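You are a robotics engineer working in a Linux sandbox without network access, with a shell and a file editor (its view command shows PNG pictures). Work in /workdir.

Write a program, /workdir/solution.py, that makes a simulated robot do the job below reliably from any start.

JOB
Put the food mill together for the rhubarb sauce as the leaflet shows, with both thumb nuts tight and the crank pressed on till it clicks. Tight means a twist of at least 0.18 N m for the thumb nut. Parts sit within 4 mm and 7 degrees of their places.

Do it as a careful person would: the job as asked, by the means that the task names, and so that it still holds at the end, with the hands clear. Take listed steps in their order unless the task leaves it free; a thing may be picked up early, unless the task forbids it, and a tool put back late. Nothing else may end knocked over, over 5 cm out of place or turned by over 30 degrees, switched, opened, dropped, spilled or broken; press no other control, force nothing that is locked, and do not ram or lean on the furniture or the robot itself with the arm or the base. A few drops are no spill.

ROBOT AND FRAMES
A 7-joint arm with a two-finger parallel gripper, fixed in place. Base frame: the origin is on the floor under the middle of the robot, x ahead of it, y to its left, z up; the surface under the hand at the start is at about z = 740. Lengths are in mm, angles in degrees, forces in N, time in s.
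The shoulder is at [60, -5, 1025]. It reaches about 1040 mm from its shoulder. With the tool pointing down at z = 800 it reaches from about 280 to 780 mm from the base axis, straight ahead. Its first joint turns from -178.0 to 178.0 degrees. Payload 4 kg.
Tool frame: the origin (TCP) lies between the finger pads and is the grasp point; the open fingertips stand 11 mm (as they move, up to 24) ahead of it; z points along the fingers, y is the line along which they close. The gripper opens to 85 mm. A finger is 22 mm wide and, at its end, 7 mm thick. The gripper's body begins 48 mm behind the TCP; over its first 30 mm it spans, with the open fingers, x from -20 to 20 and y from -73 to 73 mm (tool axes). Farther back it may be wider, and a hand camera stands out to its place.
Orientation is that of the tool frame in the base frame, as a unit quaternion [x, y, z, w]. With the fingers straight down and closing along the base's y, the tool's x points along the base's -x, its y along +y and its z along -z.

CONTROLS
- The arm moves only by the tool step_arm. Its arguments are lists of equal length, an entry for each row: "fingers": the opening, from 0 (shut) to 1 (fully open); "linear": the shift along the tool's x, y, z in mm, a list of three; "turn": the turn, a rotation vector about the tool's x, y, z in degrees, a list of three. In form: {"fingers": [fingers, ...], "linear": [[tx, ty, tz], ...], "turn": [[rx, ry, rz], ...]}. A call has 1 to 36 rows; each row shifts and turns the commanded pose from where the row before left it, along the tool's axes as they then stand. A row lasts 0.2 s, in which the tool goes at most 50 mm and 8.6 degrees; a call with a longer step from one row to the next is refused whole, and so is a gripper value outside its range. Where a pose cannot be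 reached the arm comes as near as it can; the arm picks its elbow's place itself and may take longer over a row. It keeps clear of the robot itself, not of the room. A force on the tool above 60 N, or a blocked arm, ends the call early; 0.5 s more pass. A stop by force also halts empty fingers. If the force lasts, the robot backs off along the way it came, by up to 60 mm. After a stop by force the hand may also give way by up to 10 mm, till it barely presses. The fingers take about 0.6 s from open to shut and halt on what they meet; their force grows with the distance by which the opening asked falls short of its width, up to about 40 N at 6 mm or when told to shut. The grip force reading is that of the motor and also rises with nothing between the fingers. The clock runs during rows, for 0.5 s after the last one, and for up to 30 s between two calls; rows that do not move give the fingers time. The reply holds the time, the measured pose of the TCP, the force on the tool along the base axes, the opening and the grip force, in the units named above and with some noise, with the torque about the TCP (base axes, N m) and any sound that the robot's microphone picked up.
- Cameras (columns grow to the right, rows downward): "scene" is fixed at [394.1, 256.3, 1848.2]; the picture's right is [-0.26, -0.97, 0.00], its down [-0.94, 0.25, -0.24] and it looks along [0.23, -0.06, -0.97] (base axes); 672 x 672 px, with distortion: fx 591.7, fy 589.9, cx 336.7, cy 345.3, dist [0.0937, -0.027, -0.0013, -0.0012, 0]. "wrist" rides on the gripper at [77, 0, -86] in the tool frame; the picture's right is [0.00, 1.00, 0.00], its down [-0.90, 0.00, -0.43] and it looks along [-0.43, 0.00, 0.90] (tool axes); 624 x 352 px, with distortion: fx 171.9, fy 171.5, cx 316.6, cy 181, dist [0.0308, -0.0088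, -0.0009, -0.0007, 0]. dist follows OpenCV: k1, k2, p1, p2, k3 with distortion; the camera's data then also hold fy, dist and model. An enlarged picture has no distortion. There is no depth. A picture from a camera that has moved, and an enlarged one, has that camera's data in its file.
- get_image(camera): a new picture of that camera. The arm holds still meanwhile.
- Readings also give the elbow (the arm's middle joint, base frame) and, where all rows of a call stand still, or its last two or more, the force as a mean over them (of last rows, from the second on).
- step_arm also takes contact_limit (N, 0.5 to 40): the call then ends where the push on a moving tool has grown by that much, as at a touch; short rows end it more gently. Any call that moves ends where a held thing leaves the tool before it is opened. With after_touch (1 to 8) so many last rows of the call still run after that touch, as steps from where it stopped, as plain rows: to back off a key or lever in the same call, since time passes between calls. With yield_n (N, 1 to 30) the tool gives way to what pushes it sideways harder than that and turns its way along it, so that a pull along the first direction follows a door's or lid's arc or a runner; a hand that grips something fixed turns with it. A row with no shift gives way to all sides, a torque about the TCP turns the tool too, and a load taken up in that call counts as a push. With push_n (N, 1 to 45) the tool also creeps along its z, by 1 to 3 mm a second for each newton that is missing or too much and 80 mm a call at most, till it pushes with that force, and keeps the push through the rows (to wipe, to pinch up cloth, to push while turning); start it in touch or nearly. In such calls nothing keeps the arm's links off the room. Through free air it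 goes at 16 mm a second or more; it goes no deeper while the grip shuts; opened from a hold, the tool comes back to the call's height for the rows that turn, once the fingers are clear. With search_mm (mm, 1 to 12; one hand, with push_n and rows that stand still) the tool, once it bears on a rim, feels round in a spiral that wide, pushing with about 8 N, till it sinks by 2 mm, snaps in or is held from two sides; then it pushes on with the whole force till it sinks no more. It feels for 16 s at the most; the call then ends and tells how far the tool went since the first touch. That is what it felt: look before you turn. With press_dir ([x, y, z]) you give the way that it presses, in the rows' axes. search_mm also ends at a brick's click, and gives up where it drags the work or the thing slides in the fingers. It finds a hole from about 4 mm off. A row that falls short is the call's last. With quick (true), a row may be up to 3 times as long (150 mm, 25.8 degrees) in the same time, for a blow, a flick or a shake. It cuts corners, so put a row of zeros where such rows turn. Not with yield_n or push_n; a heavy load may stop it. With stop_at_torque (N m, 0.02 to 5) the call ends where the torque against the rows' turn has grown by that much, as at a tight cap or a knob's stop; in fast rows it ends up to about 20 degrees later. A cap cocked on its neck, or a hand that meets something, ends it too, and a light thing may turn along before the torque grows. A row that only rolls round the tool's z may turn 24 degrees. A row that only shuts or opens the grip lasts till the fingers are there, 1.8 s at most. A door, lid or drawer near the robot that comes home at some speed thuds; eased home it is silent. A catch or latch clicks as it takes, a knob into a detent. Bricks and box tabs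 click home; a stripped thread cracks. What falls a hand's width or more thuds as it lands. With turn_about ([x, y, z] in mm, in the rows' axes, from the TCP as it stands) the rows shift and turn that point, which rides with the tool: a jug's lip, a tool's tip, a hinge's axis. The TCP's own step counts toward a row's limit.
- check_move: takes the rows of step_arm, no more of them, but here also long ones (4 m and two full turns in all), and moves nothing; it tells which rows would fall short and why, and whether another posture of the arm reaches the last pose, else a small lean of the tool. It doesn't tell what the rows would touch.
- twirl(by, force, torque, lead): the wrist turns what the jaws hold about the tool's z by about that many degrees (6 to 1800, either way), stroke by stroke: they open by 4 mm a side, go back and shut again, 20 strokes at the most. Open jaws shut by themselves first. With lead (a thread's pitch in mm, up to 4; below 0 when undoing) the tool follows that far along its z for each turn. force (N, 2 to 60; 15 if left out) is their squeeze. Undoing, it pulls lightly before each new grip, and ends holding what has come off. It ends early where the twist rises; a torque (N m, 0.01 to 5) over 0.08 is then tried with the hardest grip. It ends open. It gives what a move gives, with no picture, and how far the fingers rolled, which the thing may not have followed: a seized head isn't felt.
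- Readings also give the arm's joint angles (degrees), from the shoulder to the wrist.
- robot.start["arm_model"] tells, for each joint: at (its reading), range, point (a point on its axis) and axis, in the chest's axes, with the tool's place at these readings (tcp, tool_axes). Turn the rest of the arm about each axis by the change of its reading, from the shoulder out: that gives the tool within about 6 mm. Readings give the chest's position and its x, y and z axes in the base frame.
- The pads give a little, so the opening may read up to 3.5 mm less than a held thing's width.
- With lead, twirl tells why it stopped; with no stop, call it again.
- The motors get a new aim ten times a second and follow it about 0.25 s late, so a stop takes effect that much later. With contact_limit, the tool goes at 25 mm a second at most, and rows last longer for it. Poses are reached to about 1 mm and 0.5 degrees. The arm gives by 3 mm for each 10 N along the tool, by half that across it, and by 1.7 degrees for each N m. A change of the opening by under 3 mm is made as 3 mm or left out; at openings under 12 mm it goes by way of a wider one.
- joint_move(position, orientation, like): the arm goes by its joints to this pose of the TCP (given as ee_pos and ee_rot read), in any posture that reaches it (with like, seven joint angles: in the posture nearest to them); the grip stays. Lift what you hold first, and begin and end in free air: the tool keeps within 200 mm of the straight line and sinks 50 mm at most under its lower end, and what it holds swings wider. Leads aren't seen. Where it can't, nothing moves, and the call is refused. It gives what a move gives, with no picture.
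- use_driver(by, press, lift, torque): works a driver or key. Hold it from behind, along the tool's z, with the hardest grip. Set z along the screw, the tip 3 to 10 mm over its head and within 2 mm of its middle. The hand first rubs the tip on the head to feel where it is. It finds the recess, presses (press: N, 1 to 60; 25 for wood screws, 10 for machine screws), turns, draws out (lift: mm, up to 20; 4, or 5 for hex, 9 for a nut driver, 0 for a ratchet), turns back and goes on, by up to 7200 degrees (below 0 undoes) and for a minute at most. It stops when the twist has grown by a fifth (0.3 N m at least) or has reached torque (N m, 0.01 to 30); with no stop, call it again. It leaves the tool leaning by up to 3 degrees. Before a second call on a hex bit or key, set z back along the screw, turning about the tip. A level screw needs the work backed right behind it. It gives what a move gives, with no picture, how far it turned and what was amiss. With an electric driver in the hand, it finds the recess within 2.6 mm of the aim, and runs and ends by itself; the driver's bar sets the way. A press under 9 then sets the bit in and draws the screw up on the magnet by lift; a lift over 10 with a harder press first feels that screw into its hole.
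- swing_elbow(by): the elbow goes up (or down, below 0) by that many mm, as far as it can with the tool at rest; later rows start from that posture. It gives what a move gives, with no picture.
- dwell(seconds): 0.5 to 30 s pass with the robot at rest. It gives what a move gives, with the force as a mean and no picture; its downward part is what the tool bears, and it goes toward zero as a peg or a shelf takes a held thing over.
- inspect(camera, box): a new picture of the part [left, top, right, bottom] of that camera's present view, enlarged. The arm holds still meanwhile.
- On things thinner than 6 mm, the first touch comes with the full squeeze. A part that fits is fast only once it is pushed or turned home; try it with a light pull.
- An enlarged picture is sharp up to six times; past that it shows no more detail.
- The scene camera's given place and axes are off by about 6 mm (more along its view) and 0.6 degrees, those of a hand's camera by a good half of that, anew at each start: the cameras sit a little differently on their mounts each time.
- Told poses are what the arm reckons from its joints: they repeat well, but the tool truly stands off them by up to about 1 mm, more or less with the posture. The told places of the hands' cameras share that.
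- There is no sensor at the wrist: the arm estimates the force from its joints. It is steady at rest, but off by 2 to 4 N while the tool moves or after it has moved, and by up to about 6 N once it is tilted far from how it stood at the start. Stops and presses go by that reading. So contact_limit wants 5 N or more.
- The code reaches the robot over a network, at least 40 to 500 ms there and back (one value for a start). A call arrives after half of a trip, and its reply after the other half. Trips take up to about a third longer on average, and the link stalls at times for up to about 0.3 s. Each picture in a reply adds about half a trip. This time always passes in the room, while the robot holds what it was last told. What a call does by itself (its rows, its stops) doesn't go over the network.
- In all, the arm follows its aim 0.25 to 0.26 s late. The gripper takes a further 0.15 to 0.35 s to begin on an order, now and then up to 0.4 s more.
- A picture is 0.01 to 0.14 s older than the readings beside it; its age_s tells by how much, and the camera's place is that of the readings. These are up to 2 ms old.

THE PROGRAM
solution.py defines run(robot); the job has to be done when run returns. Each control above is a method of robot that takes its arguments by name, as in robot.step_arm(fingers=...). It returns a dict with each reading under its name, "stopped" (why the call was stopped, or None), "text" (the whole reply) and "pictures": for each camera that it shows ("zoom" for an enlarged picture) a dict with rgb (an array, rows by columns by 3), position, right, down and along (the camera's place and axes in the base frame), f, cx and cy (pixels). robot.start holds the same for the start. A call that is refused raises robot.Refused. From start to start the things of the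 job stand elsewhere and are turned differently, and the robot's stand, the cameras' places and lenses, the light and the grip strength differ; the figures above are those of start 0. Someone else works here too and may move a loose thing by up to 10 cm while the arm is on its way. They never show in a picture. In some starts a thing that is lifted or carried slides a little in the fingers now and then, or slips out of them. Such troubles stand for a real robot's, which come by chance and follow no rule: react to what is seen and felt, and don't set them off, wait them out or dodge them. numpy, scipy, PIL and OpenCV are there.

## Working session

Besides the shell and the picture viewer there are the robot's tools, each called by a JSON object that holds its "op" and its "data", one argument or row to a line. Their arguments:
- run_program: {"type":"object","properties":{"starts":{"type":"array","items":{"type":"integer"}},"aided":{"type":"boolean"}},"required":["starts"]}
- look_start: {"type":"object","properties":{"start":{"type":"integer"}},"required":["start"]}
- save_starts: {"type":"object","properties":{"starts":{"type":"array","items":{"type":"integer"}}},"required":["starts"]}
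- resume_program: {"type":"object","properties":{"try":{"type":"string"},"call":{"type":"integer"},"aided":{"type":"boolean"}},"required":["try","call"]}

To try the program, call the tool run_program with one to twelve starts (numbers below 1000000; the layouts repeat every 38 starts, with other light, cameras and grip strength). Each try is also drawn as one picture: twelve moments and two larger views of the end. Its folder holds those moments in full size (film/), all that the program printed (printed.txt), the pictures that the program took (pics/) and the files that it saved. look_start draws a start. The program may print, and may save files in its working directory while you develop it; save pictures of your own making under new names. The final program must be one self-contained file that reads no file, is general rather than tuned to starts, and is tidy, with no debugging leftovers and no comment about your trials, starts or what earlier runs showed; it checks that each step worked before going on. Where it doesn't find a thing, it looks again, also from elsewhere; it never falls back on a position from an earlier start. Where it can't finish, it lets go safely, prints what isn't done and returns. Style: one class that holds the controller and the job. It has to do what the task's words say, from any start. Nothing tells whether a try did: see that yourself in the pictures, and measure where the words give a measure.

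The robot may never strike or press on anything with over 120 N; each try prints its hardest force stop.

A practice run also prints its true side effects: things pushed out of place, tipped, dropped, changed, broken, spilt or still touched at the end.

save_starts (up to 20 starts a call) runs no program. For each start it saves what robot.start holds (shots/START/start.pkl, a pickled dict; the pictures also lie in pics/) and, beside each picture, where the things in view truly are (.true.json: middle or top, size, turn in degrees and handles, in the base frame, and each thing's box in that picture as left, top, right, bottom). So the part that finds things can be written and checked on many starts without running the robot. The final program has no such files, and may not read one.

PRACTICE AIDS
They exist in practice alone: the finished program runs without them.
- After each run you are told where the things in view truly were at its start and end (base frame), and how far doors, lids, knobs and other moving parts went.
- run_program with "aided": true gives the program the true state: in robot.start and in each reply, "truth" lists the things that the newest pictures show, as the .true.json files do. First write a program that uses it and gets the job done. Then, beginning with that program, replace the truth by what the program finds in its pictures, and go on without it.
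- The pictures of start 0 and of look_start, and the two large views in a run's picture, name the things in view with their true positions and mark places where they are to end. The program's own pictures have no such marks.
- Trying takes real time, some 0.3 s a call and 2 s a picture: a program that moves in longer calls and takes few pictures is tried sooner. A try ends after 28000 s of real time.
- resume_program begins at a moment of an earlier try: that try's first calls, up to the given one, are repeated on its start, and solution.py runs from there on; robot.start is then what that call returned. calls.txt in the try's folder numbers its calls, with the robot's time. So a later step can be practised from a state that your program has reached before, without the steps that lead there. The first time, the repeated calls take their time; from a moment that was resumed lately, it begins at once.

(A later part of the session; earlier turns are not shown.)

{"op": "run_program", "data": {
  "starts": [18],
  "aided": true
}}

```text
start 18: the program ran to its end; ended at 784 s after 369 calls; force stops 0; side effects: mill nut0 is still touched; picture: runs/006_start18/film.png
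truly, at the start (base frame, mm): mill stand middle [512.0, 110.0, 755.0], turned -88.0 degrees; mill leg middle [400.0, 259.0, 790.0], turned 90.0 degrees; mill leg middle [450.0, 259.0, 790.0], turned 90.0 degrees; mill leg middle [500.0, 259.0, 790.0], turned 90.0 degrees; sauce bowl middle [368.0, 380.0, 771.0], turned -107.0 degrees; mill pan middle [578.0, 431.0, 784.0], turned -176.0 degrees; sieve disc middle [538.0, -58.0, 759.0], turned 5.0 degrees; mill paddle middle [370.0, -42.0, 793.0], turned -100.0 degrees; mill spring middle [428.0, -196.0, 759.0], turned -80.0 degrees; mill bridge middle [620.0, -170.0, 759.0], turned -90.0 degrees; thumb nut middle [359.0, -188.0, 756.0], turned -49.0 degrees; thumb nut middle [475.0, -320.0, 748.0], turned 76.0 degrees; mill crank middle [488.0, -262.0, 760.0], turned -137.0 degrees; mill parts board middle [500.0, -170.0, 750.0], turned -90.0 degrees
truly, at the end (base frame, mm): mill stand middle [512.0, 110.0, 755.0], turned -88.0 degrees; mill leg middle [475.0, 169.0, 794.0], turned -143.0 degrees; mill leg middle [479.0, 48.0, 794.0], turned -17.0 degrees; mill leg middle [582.0, 112.0, 794.0], turned -142.0 degrees; sauce bowl middle [513.0, 109.0, 775.0], turned 57.0 degrees; mill pan middle [508.0, 116.0, 861.0], turned 32.0 degrees; sieve disc middle [513.0, 109.0, 840.0], turned 128.0 degrees; mill paddle middle [514.0, 110.0, 877.0], turned -149.0 degrees; mill spring middle [513.0, 110.0, 871.0], turned -128.0 degrees; mill bridge middle [514.0, 109.0, 886.0], turned -148.0 degrees; thumb nut middle [575.0, 148.0, 903.0], turned -80.0 degrees; thumb nut middle [475.0, -320.0, 748.0], turned 76.0 degrees; mill crank middle [488.0, -262.0, 760.0], turned -137.0 degrees; food mill leaflet middle [826.0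, 181.0, 873.0], turned -80.0 degrees; mill pan board middle [510.0, 359.0, 751.0], turned -90.0 degrees; mill parts board middle [500.0, -170.0, 750.0], turned -90.0 degrees
2.0, 108.7, 930.0] F[0.9, 1.9, -0.1] M[-0.32, 0.27, -0.23] w34.3 g0.1  
  #340 f t715 p[510.9, 108.1, 970.1] F[2.0, 1.6, 1.3] M[-0.19, 0.37, -0.09] w34.3 g0.1  
  #341 f t717 p[484.9, 34.4, 1048.5] F[2.1, 1.8, 1.0] M[-0.31, 0.51, -0.06] w34.3 g0.0  
  #344 f t722 p[435.0, 104.1, 1048.3] F[1.8, 1.6, 0.1] M[-0.35, 0.33, -0.1] w34.3 g0.0  
@346 measure bridge share 0.77 at [512.77 108.79 885.91] tilt 0.9 yaw 32.4 moved [1.04 0.54] rt 595
bridge off by (1.1353798102704584, 0.7401082447034992) [0.65 0.3  0.86]
== bridge call 346 rt 595
  #347 f t728 p[305.5, -159.9, 854.5] F[0.3, 1.5, 0.7] M[-0.35, 0.25, -0.1] w34.3 g0.1  
  #350 f t734 p[299.6, -197.3, 854.3] F[1.4, 2.3, 0.7] M[-0.5, 0.58, -0.1] w34.3 g0.0  
@352 measure thumb nut share 0.87 at [ 358.56 -188.7   755.83] tilt 1.2 yaw 3.0 moved [0.66 3.84] rt 602
  #353 f t738 p[299.6, -197.2, 854.4] F[1.4, 2.2, 0.7] M[-0.46, 0.56, -0.12] w38.4 g0.0  ['mean force: [1.35, 2.22, 0.7]']
  #354 f t747 p[357.8, -190.0, 821.1] F[0.5, 1.3, 0.9] M[-0.35, 0.24, 0.03] w38.4 g0.0  
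  #357 f t752 p[358.4, -187.7, 775.2] F[1.0, 1.0, 0.5] M[-0.24, 0.19, 0.21] w38.4 g0.1 {'contact_limit': 10} 
  #358 f t754 p[358.7, -188.2, 776.1] F[0.8, 1.5, 0.9] M[-0.34, 0.21, 0.04] w23.5 g35.8  ['mean force: [0.87, 1.42, 0.86]']
  #359 f t755 p[358.3, -188.5, 794.3] F[0.9, 2.0, 0.1] M[-0.49, 0.22, -0.25] w23.5 g35.7  
  #360 f t757 p[357.9, -188.7, 819.3] F[1.0, 1.6, 0.5] M[-0.41, 0.2, -0.11] w23.5 g35.7  
@360 pre thumb nut share 0.83 at [ 358.67 -188.36  755.68] tilt 0.4 yaw 62.9 moved [0.38 0.96] rt 617
@361 hold thumb nut share 0.83 at [ 357.64 -188.89  798.81] tilt 2.0 yaw 62.8 moved [1.24 2.31] rt 618
   in hand vs plan [-0.06 -0.32  0.18  0.45  2.    0.12] pitch 0 bite 6
  #362 f t761 p[358.3, -188.6, 999.9] F[1.4, 0.0, 0.3] M[-0.12, 0.34, -0.09] w23.5 g36.2  
  #363 f t775 p[574.5, 148.2, 999.6] F[1.0, 0.3, 0.7] M[-0.27, 0.12, 0.03] w23.5 g35.7  
  #364 f t777 p[574.9, 148.1, 945.1] F[1.6, 2.0, 1.4] M[-0.43, 0.25, 0.25] w23.5 g35.8  
@366 mill pan share 0.70 at [512.39 108.36 860.29] tilt 0.3 yaw 32.0 moved [0.44 0.22] rt 640
@367 hold thumb nut share 0.79 at [575.25 147.47 924.34] tilt 1.7 yaw 32.4 moved [0.31 2.02] rt 641
   in hand vs plan [-0.72 -0.16  0.47  0.41  6.02  0.1 ] pitch 0 bite 6
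  #368 f t782 p[573.0, 149.5, 928.2] F[2.2, 0.7, 0.5] M[-0.19, 0.38, -0.01] w23.5 g35.9 {'contact_limit': 8} 
  #369 f t784 p[574.3, 149.5, 923.8] F[1.7, 1.5, 8.1] M[-0.37, 0.65, 0.09] w23.5 g35.8 {'contact_limit': 8} 
== nut call 369 rt 647
```

```bash
cd /workdir && wc -l src/*.py dev/*.py && cat src/a_head.py src/b_shape.py src/c_parts.py
```

```text
  141 src/a_head.py
  108 src/b_shape.py
   99 src/c_parts.py
  210 src/d_vision.py
   68 src/e_grips.py
  402 src/g_mill.py
   62 dev/collect.py
   33 dev/dims.py
   32 dev/dims2.py
   43 dev/dots.py
   32 dev/exp1.py
   26 dev/lib.py
   34 dev/rz.py
   56 dev/tail.py
 1346 total
"""Puts the food mill together.  Lengths are in mm, angles in degrees, poses are 4 x 4 matrices."""
import functools
import itertools
from types import SimpleNamespace as Record

import cv2
import numpy as np
from scipy.optimize import least_squares
from scipy.spatial import cKDTree
from scipy.spatial.transform import Rotation

X, Y, Z = np.eye(3)
TABLE, BOARD = 740.0, 748.0


# ---------------------------------------------------------------- poses

def unit(v):
    return v / np.maximum(np.linalg.norm(v, axis=-1, keepdims=True), 1e-12)


def norm(v):
    return float(np.linalg.norm(v))


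def pose(at=(0, 0, 0), turn=(0, 0, 0)):
    """The pose with this origin and this rotation vector."""
    T = np.eye(4)
    T[:3, :3] = cv2.Rodrigues(np.radians(np.asarray(turn, float)))[0]
    T[:3, 3] = at
    return T


def spin(angle, axis=Z):
    return pose(turn=angle * axis)


def frame(at, y, z):
    """The pose with this z axis whose y axis is nearest to y."""
    z = unit(np.asarray(z, float))
    x = unit(np.cross(y, z))
    T = pose(at)
    T[:3, :3] = np.c_[x, np.cross(z, x), z]
    return T


def inv(T):
    out = np.eye(4)
    out[:3, :3] = T[:3, :3].T
    out[:3, 3] = -T[:3, 3] @ T[:3, :3]
    return out


def apply(T, points):
    return np.asarray(points, float) @ T[:3, :3].T + T[:3, 3]


def shifted(T, by):
    out = T.copy()
    out[:3, 3] += by
    return out


def rotvec(T):
    return Rotation.from_matrix(T[:3, :3]).as_rotvec(degrees=True)


def angle_between(a, b):
    return float(np.degrees(np.arccos(np.clip(unit(a) @ unit(b), -1, 1))))


def tilt_of(T):
    return angle_between(T[:3, 2], Z)


def bearing(v):
    return float(np.degrees(np.arctan2(v[1], v[0])))


def heading(angle):
    a = np.radians(angle)
    return np.stack([np.cos(a), np.sin(a), 0 * a], -1)


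def wrap(angle, period=360):
    return (angle + period / 2) % period - period / 2


def with_axis(T, axis):
    """T turned about its origin by the least angle that lays its z along axis."""
    out = pose(turn=unit(np.cross(T[:3, 2], axis)) * angle_between(T[:3, 2], axis)) @ T
    out[:3, 3] = T[:3, 3]
    return out


def between(A, B, s):
    T = A @ pose(turn=s * rotvec(inv(A) @ B))
    T[:3, 3] = A[:3, 3] + s * (B[:3, 3] - A[:3, 3])
    return T


# ---------------------------------------------------------------- the arm

SHOULDER = np.array([60.0, 0.0, 1025.0])
UPPER_ARM, FOREARM, HAND_LENGTH = 420.8, 314.4, 309.5
FULL_REACH = 729.0


def tool_at(q):
    """The tool's pose at these joint angles, for an arm without sideways offsets."""
    return (pose(SHOULDER, q[0] * Z) @ spin(q[1], Y) @ pose(UPPER_ARM * Z, -q[2] * Z) @ spin(q[3], Y)
            @ pose(FOREARM * Z, -q[4] * Z) @ spin(q[5], Y) @ pose(HAND_LENGTH * Z, (180 - q[6]) * Z))


def wrist_of(T):
    return T[:3, 3] - HAND_LENGTH * T[:3, 2]


def posture(T):
    """Joint angles with the elbow up that reach T well inside the joints' ranges, or None."""
    span = wrist_of(T) - SHOULDER
    d = norm(span)
    if not 275 < d < FULL_REACH or norm(span[:2]) < 190:
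        return None
    u = span / d
    side = unit(np.cross(Z, u))
    along = (UPPER_ARM ** 2 - FOREARM ** 2 + d * d) / (2 * d)
    for swivel in np.radians([0, 22, -22]):
        out = np.cos(swivel) * np.cross(u, side) + np.sin(swivel) * side
        upper = along * u + np.sqrt(UPPER_ARM ** 2 - along ** 2) * out
        sign = 1 if upper[:2] @ u[:2] > 0 else -1
        q1, q2 = bearing(sign * upper), sign * angle_between(upper, Z)
        A = spin(q1) @ spin(q2, Y)
        fore = (span - upper) @ A[:3, :3]
        q3, q4 = -bearing(fore), angle_between(fore, Z)
        A = inv(A @ spin(-q3) @ spin(q4, Y)) @ T
        q5, q6 = -bearing(A[:3, 2]), tilt_of(A)
        q7 = wrap(180 - bearing((inv(spin(-q5) @ spin(q6, Y)) @ A)[:3, 0]))
        if abs(q5) < 140 and 16 < q6 < 112 and abs(q7) < 165:
            return np.array([q1, q2, q3, q4, q5, q6, q7])
    return None


# ---------------------------------------------------------------- solids

def solid(cones=(), boxes=(), edges=(), cloud=(), skin=()):
    """cones and boxes hide what is behind them; edges are points with their tangents and, on a wire,
    its signed radius; cloud samples the surface; skin is points of round walls (axis x, y, radius, z, slope)."""
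    return Record(cones=np.reshape(cones, (-1, 6)), boxes=np.reshape(boxes, (-1, 3, 4)),
                  edges=np.reshape(edges, (-1, 7)), cloud=np.reshape(cloud, (-1, 3)),
                  skin=np.reshape(skin, (-1, 5)))


def union(*solids):
    return solid(**{key: np.concatenate([vars(s)[key] for s in solids]) for key in vars(solids[0])})


def spread(length, step):
    n = max(1, int(round(length / step)))
    return (np.arange(n) + 0.5) / n


def ring(r, z, at=(0, 0), wire=0):
    a = 360 * spread(2 * np.pi * r, 1.2 + r / 25)
    return solid(edges=np.c_[r * heading(a) + [*at, z], heading(a + 90), 0 * a + wire])


def line(p, q):
    p, q = np.array(p, float), np.array(q, float)
    s = spread(norm(q - p), 1.3 + norm(q - p) / 90)[:, None]
    return solid(edges=np.c_[p + s * (q - p), 0 * s + unit(q - p), 0 * s])


def lathe(profile, rings=(), at=(0, 0), grain=3.5):
    """A solid of revolution; its (radius, z) profile runs up the outside; rings are its sharp corners."""
    pieces = [ring(*profile[i], at) for i in rings]
    for (r0, z0), (r1, z1) in zip(profile, profile[1:]):
        length = np.hypot(r1 - r0, z1 - z0)
        pieces.append(solid(cones=[*at, r0, z0, r1, z1]))
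        if z1 > z0:
            pieces.append(solid(skin=[[*at, r0 + s * (r1 - r0), z0 + s * (z1 - z0), (r1 - r0) / (z1 - z0)]
                                      for s in spread(length, 1.3 + length / 40)]))
        for s in np.linspace(0, 1, int(length / grain) + 1, endpoint=False):
            r = r0 + s * (r1 - r0)
            pieces.append(solid(cloud=r * heading(360 * spread(2 * np.pi * r, grain)) + [*at, z0 + s * (z1 - z0)]))
    return union(*pieces)


def block(low, high, T=np.eye(4), edges=True, grain=3.5):
    low, high = np.minimum(low, high), np.maximum(low, high)
    T, half = T @ pose((low + high) / 2), (high - low) / 2
    grid = np.stack(np.meshgrid(*[np.linspace(-1, 1, int(2 * h / grain) + 2) for h in half]), -1).reshape(-1, 3)
    pieces = [solid(boxes=inv(T)[:3] / half[:, None], cloud=apply(T, grid[np.abs(grid).max(1) == 1] * half))]
    for axis, a, b in itertools.product(range(3 if edges else 0), (-1, 1), (-1, 1)):
        pieces.append(line(*apply(T, [np.roll([end, a, b], axis) * half for end in (-1, 1)])))
    return union(*pieces)


def hidden(shape, points, eye):
    """Which of the points the shape hides from the eye, all in the shape's frame."""
    ray, near = unit(eye - points), 0.9
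    out = np.zeros(len(points), bool)
    with np.errstate(all="ignore"):
        if len(shape.cones):
            cx, cy, r0, z0, r1, z1 = shape.cones.T
            px, py, pz = points[:, :1] - cx, points[:, 1:2] - cy, points[:, 2:] - z0
            dx, dy, dz = ray[:, :1], ray[:, 1:2], ray[:, 2:]
            rise = np.where(z1 == z0, 0.01, z1 - z0)
            k = (r1 - r0) / rise
            r = r0 + k * pz
            a, b = dx * dx + dy * dy - (k * dz) ** 2, px * dx + py * dy - r * k * dz
            root = np.sqrt(b * b - a * (px * px + py * py - r * r))
            for t in ((root - b) / a, (-root - b) / a):
                out |= ((t > near) & (np.abs((pz + t * dz) / rise - 0.5) <= 0.5)).any(1)
        if len(shape.boxes):
            p = np.einsum("bij,nj->inb", shape.boxes[..., :3], points) + shape.boxes[..., 3].T[:, None]
            d = np.einsum("bij,nj->inb", shape.boxes[..., :3], ray)
            enter, leave = (-p / d - 1 / np.abs(d)).max(0), (-p / d + 1 / np.abs(d)).min(0)
            out |= ((leave > enter + 0.3) & (leave > near)).any(1)
    return out


def contours(shape, T, eye, others=()):
    """Points and tangents of the edges and the outline that the eye sees, in the shape's frame."""
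    e = apply(inv(T), eye)
    cx, cy, r, z, k = shape.skin.T
    cos = (r + k * (e[2] - z)) / np.maximum(np.hypot(e[0] - cx, e[1] - cy), 1e-6)
    points, tangents, wire = np.split(shape.edges, [3, 6], axis=1)
    found = [np.c_[points + wire * unit(np.cross(tangents, e - points)), tangents]]
    for side in (-1, 1):
        out = heading(np.degrees(np.arctan2(e[1] - cy, e[0] - cx) + side * np.arccos(np.clip(cos, -1, 1))))
        rim = np.c_[np.c_[cx, cy, z] + (r[:, None] + 0.03) * out, unit(k[:, None] * out + Z)]
        found.append(rim[np.abs(cos) < 0.97])
    found = np.concatenate(found)
    foreshortening = np.linalg.norm(np.cross(found[:, 3:], unit(e - found[:, :3])), axis=1)
    found = found[foreshortening > 0.9 * (np.arange(len(found)) * 0.618 % 1) + 0.05]
    found = found[~hidden(shape, found[:, :3], e)]
    for other, place in others:
        found = found[~hidden(other, apply(inv(place) @ T, found[:, :3]), apply(inv(place), eye))]
    return found[:, :3], found[:, 3:]


def box_gap(boxes, points):
    """The least distance from the boxes to the points; below 0 if a point is inside."""
    if not len(points):
        return np.inf
    half = 1 / np.linalg.norm(boxes[..., :3], axis=2, keepdims=True)
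    out = (np.abs(boxes[..., :3] @ points.T + boxes[..., 3:]) - 1) * half
    return float((np.sqrt(np.square(np.maximum(out, 0)).sum(1)) + np.minimum(out.max(1), 0)).min())


# ---------------------------------------------------------------- the hand and the parts

SOCKETS = 70 * heading(np.array([90, 210, 330]))
STUDS = 74 * heading(np.array([0, 180]))
SIEVE_HOLES = np.concatenate([r * heading(np.linspace(0, 360, int(np.pi * r / 2), endpoint=False)) + 3 * Z
                              for r in range(13, 38, 4)])


def fingertip(opening):
    """How far the fingertips stand ahead of the TCP."""
    return np.sqrt(57.15 ** 2 - (opening / 2 - 5.4) ** 2) - 32.9


@functools.cache
def hand(opening):
    """The gripper and its camera in the tool's frame; the first two boxes are the pads."""
    def link(a, b, width, thickness, side):
        a, b = np.array([0, side * a[0], a[1]]), np.array([0, side * b[0], b[1]])
        return block([-width, -thickness, -4], [width, thickness, norm(b - a) + 5], frame(a, Y, b - a), False, 60)

    tip, y = fingertip(opening), opening / 2
    knuckle = (56 + 0.16 * y, -66 - 0.55 * y)
    pieces = [block([-11, s * y, tip - 38], [11, s * (y + 7), tip], edges=False, grain=60) for s in (-1, 1)]
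    for s in (-1, 1):
        pieces += [link((y + 5, tip - 12), (y + 9, tip - 38), 8, 5, s),
                   link((y + 8, tip - 44), (y + 25, tip - 51), 14, 6.5, s),
                   link((12.7, -77), (y + 7.5, tip - 46), 19, 6, s),
                   link(knuckle, (y + 25, tip - 51), 14, 6.5, s), link((30, -84), knuckle, 10, 8, s)]
    return union(*pieces, block([-20, -30, -80], [20, 30, -48], edges=False, grain=60),
                 block([-40, -44, -300], [40, 44, -70], edges=False, grain=60))


CAMERA_BOX = block([40, -26, -122], [100, 26, -74], edges=False, grain=60)


def board(*extras):
    edges = [line([-140, s * 135, 8], [140, s * 135, 8]) for s in (-1, 1)]
    edges += [line([s * 155, -120, 8], [s * 155, 120, 8]) for s in (-1, 1)]
    return union(block([-155, -135, 4], [155, 135, 8], edges=False, grain=4.5), *edges, *extras)


def blade(start):
    angles, rise = start + np.linspace(0, 100, 9), np.linspace(3.7, 19.8, 9)[:, None] * Z
    outer, inner = 38 * heading(angles) + rise, 11 * heading(angles) + rise
    pieces = [line(p, q) for p, q in zip([inner[0], *outer], [*outer, inner[-1]])]
    for p, q in zip(outer, outer[1:]):
        T = frame((p + q) / 2, q - p, np.cross((p + q) * [1, 1, 0], q - p))
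        pieces.append(block([-27, -3, -2.8], [-0.5, 3, -1.5], T, edges=False))
    return union(*pieces)


def goldness(rgb):
    """Brass against wood and board, with the gaps between a spring's coils closed."""
    r, g, b = np.moveaxis(np.log(cv2.GaussianBlur(rgb, (0, 0), 0.8).astype(np.float32) + 6), 2, 0)
    gold = np.clip(np.minimum(g - b - 0.15, 2.3 * g - 1.3 * r - b), 0.25, 0.6)
    return 3 * cv2.morphologyEx(gold, cv2.MORPH_CLOSE, cv2.getStructuringElement(cv2.MORPH_ELLIPSE, (15, 15)))


def kind(name, shape, period=0, tint=None, blur=0.7):
    """period is the turn about z after which the part looks the same; 0 for a round one."""
    middle = (shape.cloud.min(0) + shape.cloud.max(0)) / 2 * (1 if name == "crank" else Z)
    return Record(name=name, shape=shape, period=period, tint=tint, blur=blur, middle=middle,
                  radius=np.linalg.norm(shape.cloud - middle, axis=1).max())


STAND = kind("stand", union(
    lathe([(86, 0), (86, 9), (84.5, 10), (35.5, 10), (35.5, 14), (32.5, 13.5), (32.3, 10), (0, 10)], (1, 4, 5)),
    *[lathe([(11.8, 10), (11.8, 29.2), (9, 30), (7.2, 28.3), (7.2, 10)], (1, 3), at[:2]) for at in SOCKETS]), 120)
BOWL = kind("bowl", lathe([(0, 0), (29, 0), (29, 6.5), (46.3, 19), (52, 44.8), (50, 46), (48.1, 45), (42.8, 20),
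                           (25, 4.6), (0, 4.6)], (1, 4, 6)))
LEG = kind("leg", lathe([(0, 0), (5.2, 0), (7, 1.8), (7, 83.2), (5.2, 85), (0, 85)], (1, 2, 3, 4)))
PAN = kind("pan", union(
    lathe([(37, 0), (46, 0), (46, 7.5), (45.3, 8.5), (64.8, 53), (63.3, 54), (42.5, 8), (42, 4), (37, 3.2), (37, 0)],
          (8,)),
    ring(64.3, 54, wire=1.4), ring(64.3, 54, wire=-1.4),
    *[lathe([(11.9, 0), (11.9, 15), (0, 15.8)], (1,), at[:2]) for at in SOCKETS],
    *[block([s * 64, -10.9, 49.3], [s * 84, 10.9, 57]) for s in (-1, 1)],
    *[lathe([(3, 57), (3, 70.8), (1.8, 72), (0, 72)], (2,), at[:2]) for at in STUDS]), 360)
DISC = kind("sieve disc", lathe([(0, 0), (41, 0), (41, 2.9), (6, 3), (6, 21.4), (4.4, 23), (0, 23)], (2, 4, 5)))
PADDLE = kind("paddle", union(
    lathe([(0, 0), (11, 0), (11, 27.4), (6, 28), (6, 89.4), (4.5, 91), (0, 91)], (1, 2, 3, 4, 5)),
    blade(0), blade(180)), 180)
SPRING = kind("spring", union(lathe([(0, 0.6), (9, 0.6), (9, 21.4), (0, 21.4)]),
                              *[ring(7.8, z, wire=w) for z in (1.4, 20.6) for w in (-1.3, 1.3)]), tint=goldness, blur=1)
BRIDGE = kind("bridge", union(block([-84, -11, 0], [84, 11, 6.8]),
                              ring(6.7, 6.8), *[ring(3.55, 6.8, at[:2]) for at in STUDS]), 180)
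NUT = kind("thumb nut", lathe([(3.3, 15), (3.3, 0), (7.5, 0), (7.5, 5), (12.6, 5.3), (12.6, 14.5), (3.3, 15)],
                              (0, 1, 2, 4, 5)), blur=0.9)
CRANK = kind("crank", union(
    lathe([(6.2, 12), (6.2, 1.5), (7.7, 0), (10.9, 0.3), (10.9, 17), (10, 18), (0, 18)], (1, 3, 4)),
    block([9, -6, 0], [51.6, 6, 4.5]),
    lathe([(5.8, 4.5), (7.6, 11.5), (10.8, 19.4), (10.7, 27.8), (9.4, 31.1), (5, 33), (0, 33)], (0, 4), (44, 0))), 360)
PARTS_BOARD = kind("parts board", board(
    *[lathe([(6, 8), (6, 19), (0, 20)], (1,), at) for at in ((-85, 70), (-105, -15))],
    *[block([100, y - 4, 8], [140, y + 4, 16], edges=False) for y in (-50, 50)]), 360, blur=1.5)
PAN_BOARD = kind("pan board", board(
    *[lathe([(11.6, 8), (11.6, 22), (8, 22)], (1,), (x, -100)) for x in (-110, -60, -10)]), 360, blur=1.5)
```

```bash
cd /workdir && cat src/d_vision.py src/e_grips.py
```

```text
# ---------------------------------------------------------------- fitting shapes to pictures

def project(view, points):
    p = apply(inv(view.T), points)
    return view.f * p[..., :2] / np.maximum(p[..., 2:], 1.0) + view.centre


def rays(view, pixels):
    xy = (np.asarray(pixels, float) - view.centre) / view.f
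    return unit(np.concatenate([xy, np.ones_like(xy[..., :1])], -1)) @ view.T[:3, :3].T


def on_level(view, pixels, z):
    ray = rays(view, pixels)
    return view.T[:3, 3] + ray * (z - view.T[2, 3]) / np.minimum(ray[..., 2:], -1e-3)


def in_picture(view, pixels, margin=3):
    return ((pixels >= margin) & (pixels < np.array(view.rgb.shape[1::-1]) - margin - 1)).all(-1)


def pixel_size(view, point):
    return max(apply(inv(view.T), point)[2], 20.0) / view.f


def sample(image, pixels):
    return cv2.remap(image, pixels.astype(np.float32), None, cv2.INTER_LINEAR)


def edge_field(rgb, tint=None, blur=0.8):
    """For each pixel the edge's strength times the cosine and the sine of twice its direction."""
    layers = tint(rgb) if tint else np.log(rgb.astype(np.float32) + 25)
    layers = cv2.GaussianBlur(layers, (0, 0), blur)
    gx, gy = (np.atleast_3d(cv2.Scharr(layers, -1, *d, scale=1 / 32)) for d in ((1, 0), (0, 1)))
    field = np.dstack([(gx * gx - gy * gy).sum(2), (2 * gx * gy).sum(2)])
    return field / np.sqrt(np.linalg.norm(field, axis=2, keepdims=True) + 1e-12)


def edge_response(field, twice):
    """The strength of the edges that run in the direction whose double angle is given."""
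    size = np.hypot(field[..., 0], field[..., 1]) + 1e-9
    agreement = np.maximum((field[..., 0] * np.cos(twice) + field[..., 1] * np.sin(twice)) / size, 0)
    return size * agreement ** 3


def outline_in(view, shape, T, others=()):
    """The shape's visible contour: its points, their pixels and the normals in the picture."""
    points, tangents = contours(shape, T, view.T[:3, 3], others)
    pixels = project(view, apply(T, points))
    along = unit(project(view, apply(T, points + 0.1 * tangents)) - pixels)
    return points, pixels, along[:, ::-1] * [1, -1]


def match_edges(view, kind, T, reach):
    """Pairs the contour with edges up to reach away: points, normals of the edges' planes of sight,
    and for each point how well an edge right at it bears it out."""
    points, pixels, normals = outline_in(view, kind.shape, T, view.others)
    keep = in_picture(view, pixels)
    points, pixels, normals = points[keep], pixels[keep], normals[keep]
    if len(points) < 6:
        return np.zeros((0, 3)), np.zeros((0, 3)), np.zeros(0), np.zeros(0)
    if kind.tint not in view.fields:
        view.fields[kind.tint] = edge_field(view.rgb, kind.tint)
    span = max(reach / pixel_size(view, apply(T, points.mean(0))), 1.6)
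    step = 0.5 if span < 6 else 1.0
    offsets = np.arange(-np.ceil(span + 1), np.ceil(span + 1) + 0.01, step)
    along = normals[:, ::-1] * [1, -1]
    across = pixels[:, None] + offsets[:, None] * normals[:, None]
    field = sum(sample(view.fields[kind.tint], across + s * along[:, None]) for s in (-1.5, 0, 1.5)) / 3
    strength = edge_response(field, 2 * np.arctan2(normals[:, 1:], normals[:, :1]))
    left, middle, right = strength[:, :-2], strength[:, 1:-1], strength[:, 2:]
    peak = (middle >= left) & (middle > right)
    merit = peak * middle / (middle + 0.08) * np.exp(-1.5 * (offsets[1:-1] / span) ** 2)
    best = np.arange(len(points)), merit.argmax(1)
    bend = np.minimum(left[best] - 2 * middle[best] + right[best], -1e-6)
    offset = offsets[1:-1][best[1]] + step * np.clip((left[best] - right[best]) / (2 * bend), -0.5, 0.5)
    weight = peak[best] * middle[best] ** 2 / (middle[best] ** 2 + 0.022 ** 2)
    hit = pixels + offset[:, None] * normals
    planes = unit(np.cross(rays(view, hit), rays(view, hit + along)))
    return points, planes, weight, weight * np.exp(-(offset / span) ** 4)


def fit(kind, T, views, slack=(20,) * 6, reaches=(3, 2, 1.2, 0.8), prior=None, axes=None):
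    """Moves the pose T till the shape's contour lies on the views' edges.  slack tells how far it
    may stray from prior, along and about the frame axes.  Gives the pose and the share that fits."""
    prior = T if prior is None else prior
    axes = pose(apply(prior, kind.middle)) if axes is None else axes
    stiffness = 1 / np.square(np.r_[slack, np.repeat([v.doubt for v in views], 3)])
    state = np.zeros(len(stiffness))
    D = inv(axes) @ T @ inv(prior) @ axes
    state[:6] = np.r_[D[:3, 3], rotvec(D)]
    shifts = state[6:].reshape(-1, 3)
    for reach in reaches:
        pairs = [match_edges(v, kind, shifted(T, s), reach) for v, s in zip(views, shifts)]
        for width in (reach, 0.6 * reach, 0.4 * reach, 0.4 * reach):
            A, b = np.diag(stiffness), -stiffness * state
            for i, (points, planes, weight, _) in enumerate(pairs):
                points = apply(T, points)
                error = ((points + shifts[i] - views[i].T[:3, 3]) * planes).sum(1)
                J = np.zeros((len(points), len(state)))
                J[:, :3] = planes @ axes[:3, :3]
                J[:, 3:6] = np.radians(np.cross(points - apply(axes, state[:3]), planes) @ axes[:3, :3])
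                J[:, 6 + 3 * i:9 + 3 * i] = planes
                w = weight / (1 + (error / width) ** 2) ** 2 / 0.4 ** 2
                A += J.T @ (J * w[:, None])
                b -= J.T @ (w * error)
            state += np.linalg.solve(A, b)
            T = axes @ pose(state[:3], state[3:6]) @ inv(axes) @ prior
    support = np.concatenate([match_edges(v, kind, shifted(T, s), kind.blur)[3] for v, s in zip(views, shifts)])
    return T, float(support.sum() / max(len(support), 25))


def distinct(kind, fits, count):
    """The best of the (pose, share) pairs, leaving out those that repeat a better one."""
    kept = []
    for T, share in sorted(fits, key=lambda pair: -pair[1]):
        if len(kept) < count and all(max(np.divide(mismatch(kind, T, other), (3, 10))) > 1 for other, _ in kept):
            kept.append((T, share))
    return kept


def mismatch(kind, A, B):
    """The distance and the angle between two poses of a part, its symmetry allowed for."""
    D = inv(B) @ A
    tilt = min(tilt_of(D), 180 - tilt_of(D)) if kind is LEG or kind is SPRING else tilt_of(D)
    twist = wrap(bearing(with_axis(D, Z)[:3, 0]), kind.period) if kind.period else 0
    return norm(apply(D, kind.middle) - kind.middle), float(np.hypot(tilt, twist))


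def recognise(kind, view, point, turns, window):
    """Tries the part in each of the turns within window of the point; gives the best (pose, share) pairs."""
    grain = 0.35 + kind.radius / 110
    scale = pixel_size(view, point) / grain
    source = kind.tint(view.rgb) if kind.tint else view.rgb
    small = Record(T=view.T, f=view.f * scale, centre=(view.centre + 0.5) * scale - 0.5,
                   rgb=cv2.resize(source, None, fx=scale, fy=scale, interpolation=cv2.INTER_AREA))
    field, n = edge_field(small.rgb, np.float32 if kind.tint else None), int(window / grain)
    maps = [edge_response(field, 2 * np.pi * k / 12) for k in range(12)]
    maps = [cv2.GaussianBlur(cv2.dilate(m / (m + 0.05), np.ones((3, 3))), (0, 0), 0.9) for m in maps]
    windows = np.lib.stride_tricks.sliding_window_view(np.pad(maps, ((0, 0), (n, n), (n, n))), (2 * n + 1,) * 2, (1, 2))
    trials = []
    for turn in turns:
        T = shifted(turn @ pose(-kind.middle), point)
        _, pixels, normals = outline_in(small, kind.shape, T)
        keep = in_picture(small, pixels, 0)
        u, v = np.round(pixels[keep]).astype(int).T
        bins = np.round(np.arctan2(normals[keep, 1], normals[keep, 0]) * 12 / np.pi).astype(int) % 12
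        score = windows[bins, v, u].sum(0) / (len(pixels) + 10)
        row, column = np.unravel_index(score.argmax(), score.shape)
        middle = on_level(small, project(small, point) + [column - n, row - n], point[2])
        trials.append((shifted(T, middle - point), score.max()))
    slack = (5, 5, 2) + ((8, 8, 8) if max(map(tilt_of, turns)) > 1 else (0.3, 0.3, 8))
    best = sorted(trials, key=lambda pair: -pair[1])[:80]
    return distinct(kind, [fit(kind, T, [view], slack) for T, _ in distinct(kind, best, 10)], 5)


def sieve_holes(view, T):
    """The pixels of the sieve's holes in a view, and where they lie on the disc if its pose is T."""
    per_mm = 1 / pixel_size(view, T[:3, 3])
    grey = np.log(view.rgb.astype(np.float32).mean(2) + 15)
    depth = cv2.morphologyEx(grey, cv2.MORPH_BLACKHAT, np.ones((int(3.6 * per_mm) | 1,) * 2))
    dark = depth > np.maximum(0.25, 0.55 * cv2.dilate(depth, np.ones((int(3 * per_mm) | 1,) * 2)))
    _, _, stats, pixels = cv2.connectedComponentsWithStats(dark.astype(np.uint8))
    local = Record(T=inv(T) @ view.T, f=view.f, centre=view.centre)
    area = stats[:, 4] / (np.pi * (1.2 * per_mm) ** 2 * unit(local.T[:3, 3])[2])
    places = on_level(local, pixels, 3)[:, :2]
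    keep = (area > 0.4) & (area < 1.5) & (np.linalg.norm(places, axis=1) < 40)
    return pixels[keep], places[keep]


def calibrate(views, T):
    """From several views of the sieve disc near T: its pose and a correction for each camera's mount."""
    sightings = []
    for view in views:
        P = recognise(DISC, view, apply(T, DISC.middle), [pose(turn=rotvec(T))], 26)[0][0]
        P = fit(DISC, P, [view], (5, 5, 10, 3, 3, 0.01))[0]
        pixels, places = sieve_holes(view, P)
        if len(places) < 100:
            continue
        tree = cKDTree(places)
        yaws = np.arange(0, 360, 0.5) if not sightings else sightings[0].yaw + np.arange(-3, 3, 0.25)
        yaw = max(yaws, key=lambda a: np.exp(-tree.query(apply(spin(a), SIEVE_HOLES)[:, :2])[0] ** 2).sum())
        holes = expected = apply(spin(yaw), SIEVE_HOLES)[:, :2]
        for limit in (1.5, 1.0, 0.5, 0.3):
            miss, index = tree.query(expected)
            near = miss < limit
            if near.sum() < 0.7 * len(places):
                break
            expected = cv2.perspectiveTransform(holes[None], cv2.findHomography(holes[near], places[index[near]])[0])[0]
        else:
            sightings.append(Record(view=view, yaw=yaw, holes=SIEVE_HOLES[near], pixels=pixels[index[near]]))
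    if sum(s.view.camera == "wrist" for s in sightings) < 5:
        return None

    def unpack(x):
        disc, wrist, scene = (pose(*part) for part in x[:18].reshape(3, 2, 3))
        return T @ spin(sightings[0].yaw) @ disc, {"wrist": wrist, "scene": scene}

    def errors(x):
        disc, mounts = unpack(x)
        out = [x[6:18] / np.repeat([4, 0.4, 7, 0.6], 3), x[18:] / 0.25]
        for s, shift in zip(sightings, x[18:].reshape(-1, 3)):
            eye = Record(T=s.view.T @ mounts[s.view.camera], f=s.view.f, centre=s.view.centre)
            out.append(((project(eye, apply(disc, s.holes) + shift) - s.pixels) / 0.4).ravel())
        return np.concatenate(out)

    result = least_squares(errors, np.zeros(18 + 3 * len(sightings)))
    return unpack(result.x) if np.abs(result.x[18:]).max() < 1.2 and result.fun.std() < 2 else None


# ---------------------------------------------------------------- how parts rest and how they are held

def leanings(most, step):
    """Turns that spread the z axis evenly up to most from the upright."""
    return [spin(tilt, heading(a)) for tilt in np.arange(0, most + 1, step)
            for a in 360 * spread(360 * np.sin(np.radians(tilt)), step)]


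def rest_turns(kind):
    """The ways in which a part may lie on the table, on a board or across a board's edge."""
    if kind is CRANK:
        return [spin(yaw) @ spin(pitch, Y) @ spin(roll, X) for yaw in range(0, 360, 8) for pitch in (-10, 0, 10)
                for roll in (0, -20, 20, -60, 60, -80, 80, -100, 100)]
    if kind is PADDLE:
        return [lean @ spin(yaw) for lean in leanings(36, 6) for yaw in range(0, 180, 12)]
    if kind is NUT:
        return leanings(180, 12)
    if kind is SPRING:
        return leanings(90, 10)
    if kind is DISC:
        return leanings(16, 4)
    return [spin(yaw) for yaw in np.arange(0, kind.period or 1, 2)]


def grip(at, width, azimuth, pitch, bite, cost=0.0, wall=0.0):
    """A hold on the point at of a part, the fingertips going bite beyond it.  The fingers close across
    azimuth; the tool is pitched about that line and, on a sloping wall, laid along it."""
    G = spin(azimuth) @ spin(180 + wall, X) @ spin(pitch, Y) @ pose((bite - fingertip(width)) * Z)
    return Record(G=shifted(G, at), width=width, pitch=pitch, bite=bite, cost=cost + 0.5 * abs(pitch))


def rim_grips(radius, z, wall, width, bite, bearings):
    return [grip(radius * heading(a) + z * Z, width, a - side * 90, pitch, bite, abs(pitch), -side * wall)
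            for a in bearings for side in (1, -1) for pitch in (0, -10, 10, -20, 20)]


def stem_grips(at, width, bites, most_pitch, azimuths=range(0, 360, 10)):
    return [grip(at, width, a, pitch, bite, 6 * rank) for a in azimuths
            for pitch in range(-most_pitch, most_pitch + 1, 5) for rank, bite in enumerate(bites)]


def fitting_grips(kind):
    """The holds with which a part can go into the mill."""
    if kind is BOWL:
        return rim_grips(48.1, 36, 12.2, 4, 11, range(0, 360, 10))
    if kind is PAN:
        return rim_grips(59.3, 43.5, 24, 3, 14, [a for a in range(0, 360, 5) if 30 <= a % 180 <= 150])
    if kind is BRIDGE:
        return stem_grips(3.4 * Z, 22, (7, 5), 25, (0, 180))
    if kind is CRANK:
        return stem_grips(10 * Z, 22, (7, 5), 25, (0, 180))
    height, width, bites, pitch = {"leg": (72, 14, (12, 6), 30), "sieve disc": (14, 12, (9, 7, 5), 25),
                                   "paddle": (78, 12, (12,), 30), "spring": (13, 18, (8, 5), 25),
                                   "thumb nut": (10, 25, (6, 4), 20)}[kind.name]
    return stem_grips(height * Z, width, bites, pitch)


def righting_grips(kind):
    """The holds with which a part that lies on its side can be stood up."""
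    if kind is CRANK:
        return stem_grips([44, 0, 24], 21.5, (7, 5, 3), 75, (0, 180))
    if kind is NUT:
        return stem_grips(10 * Z, 25, (5, 3.5, 2), 75)
    if kind is SPRING:
        return stem_grips(14 * Z, 18, (6, 4, 2), 75)
    return []
```

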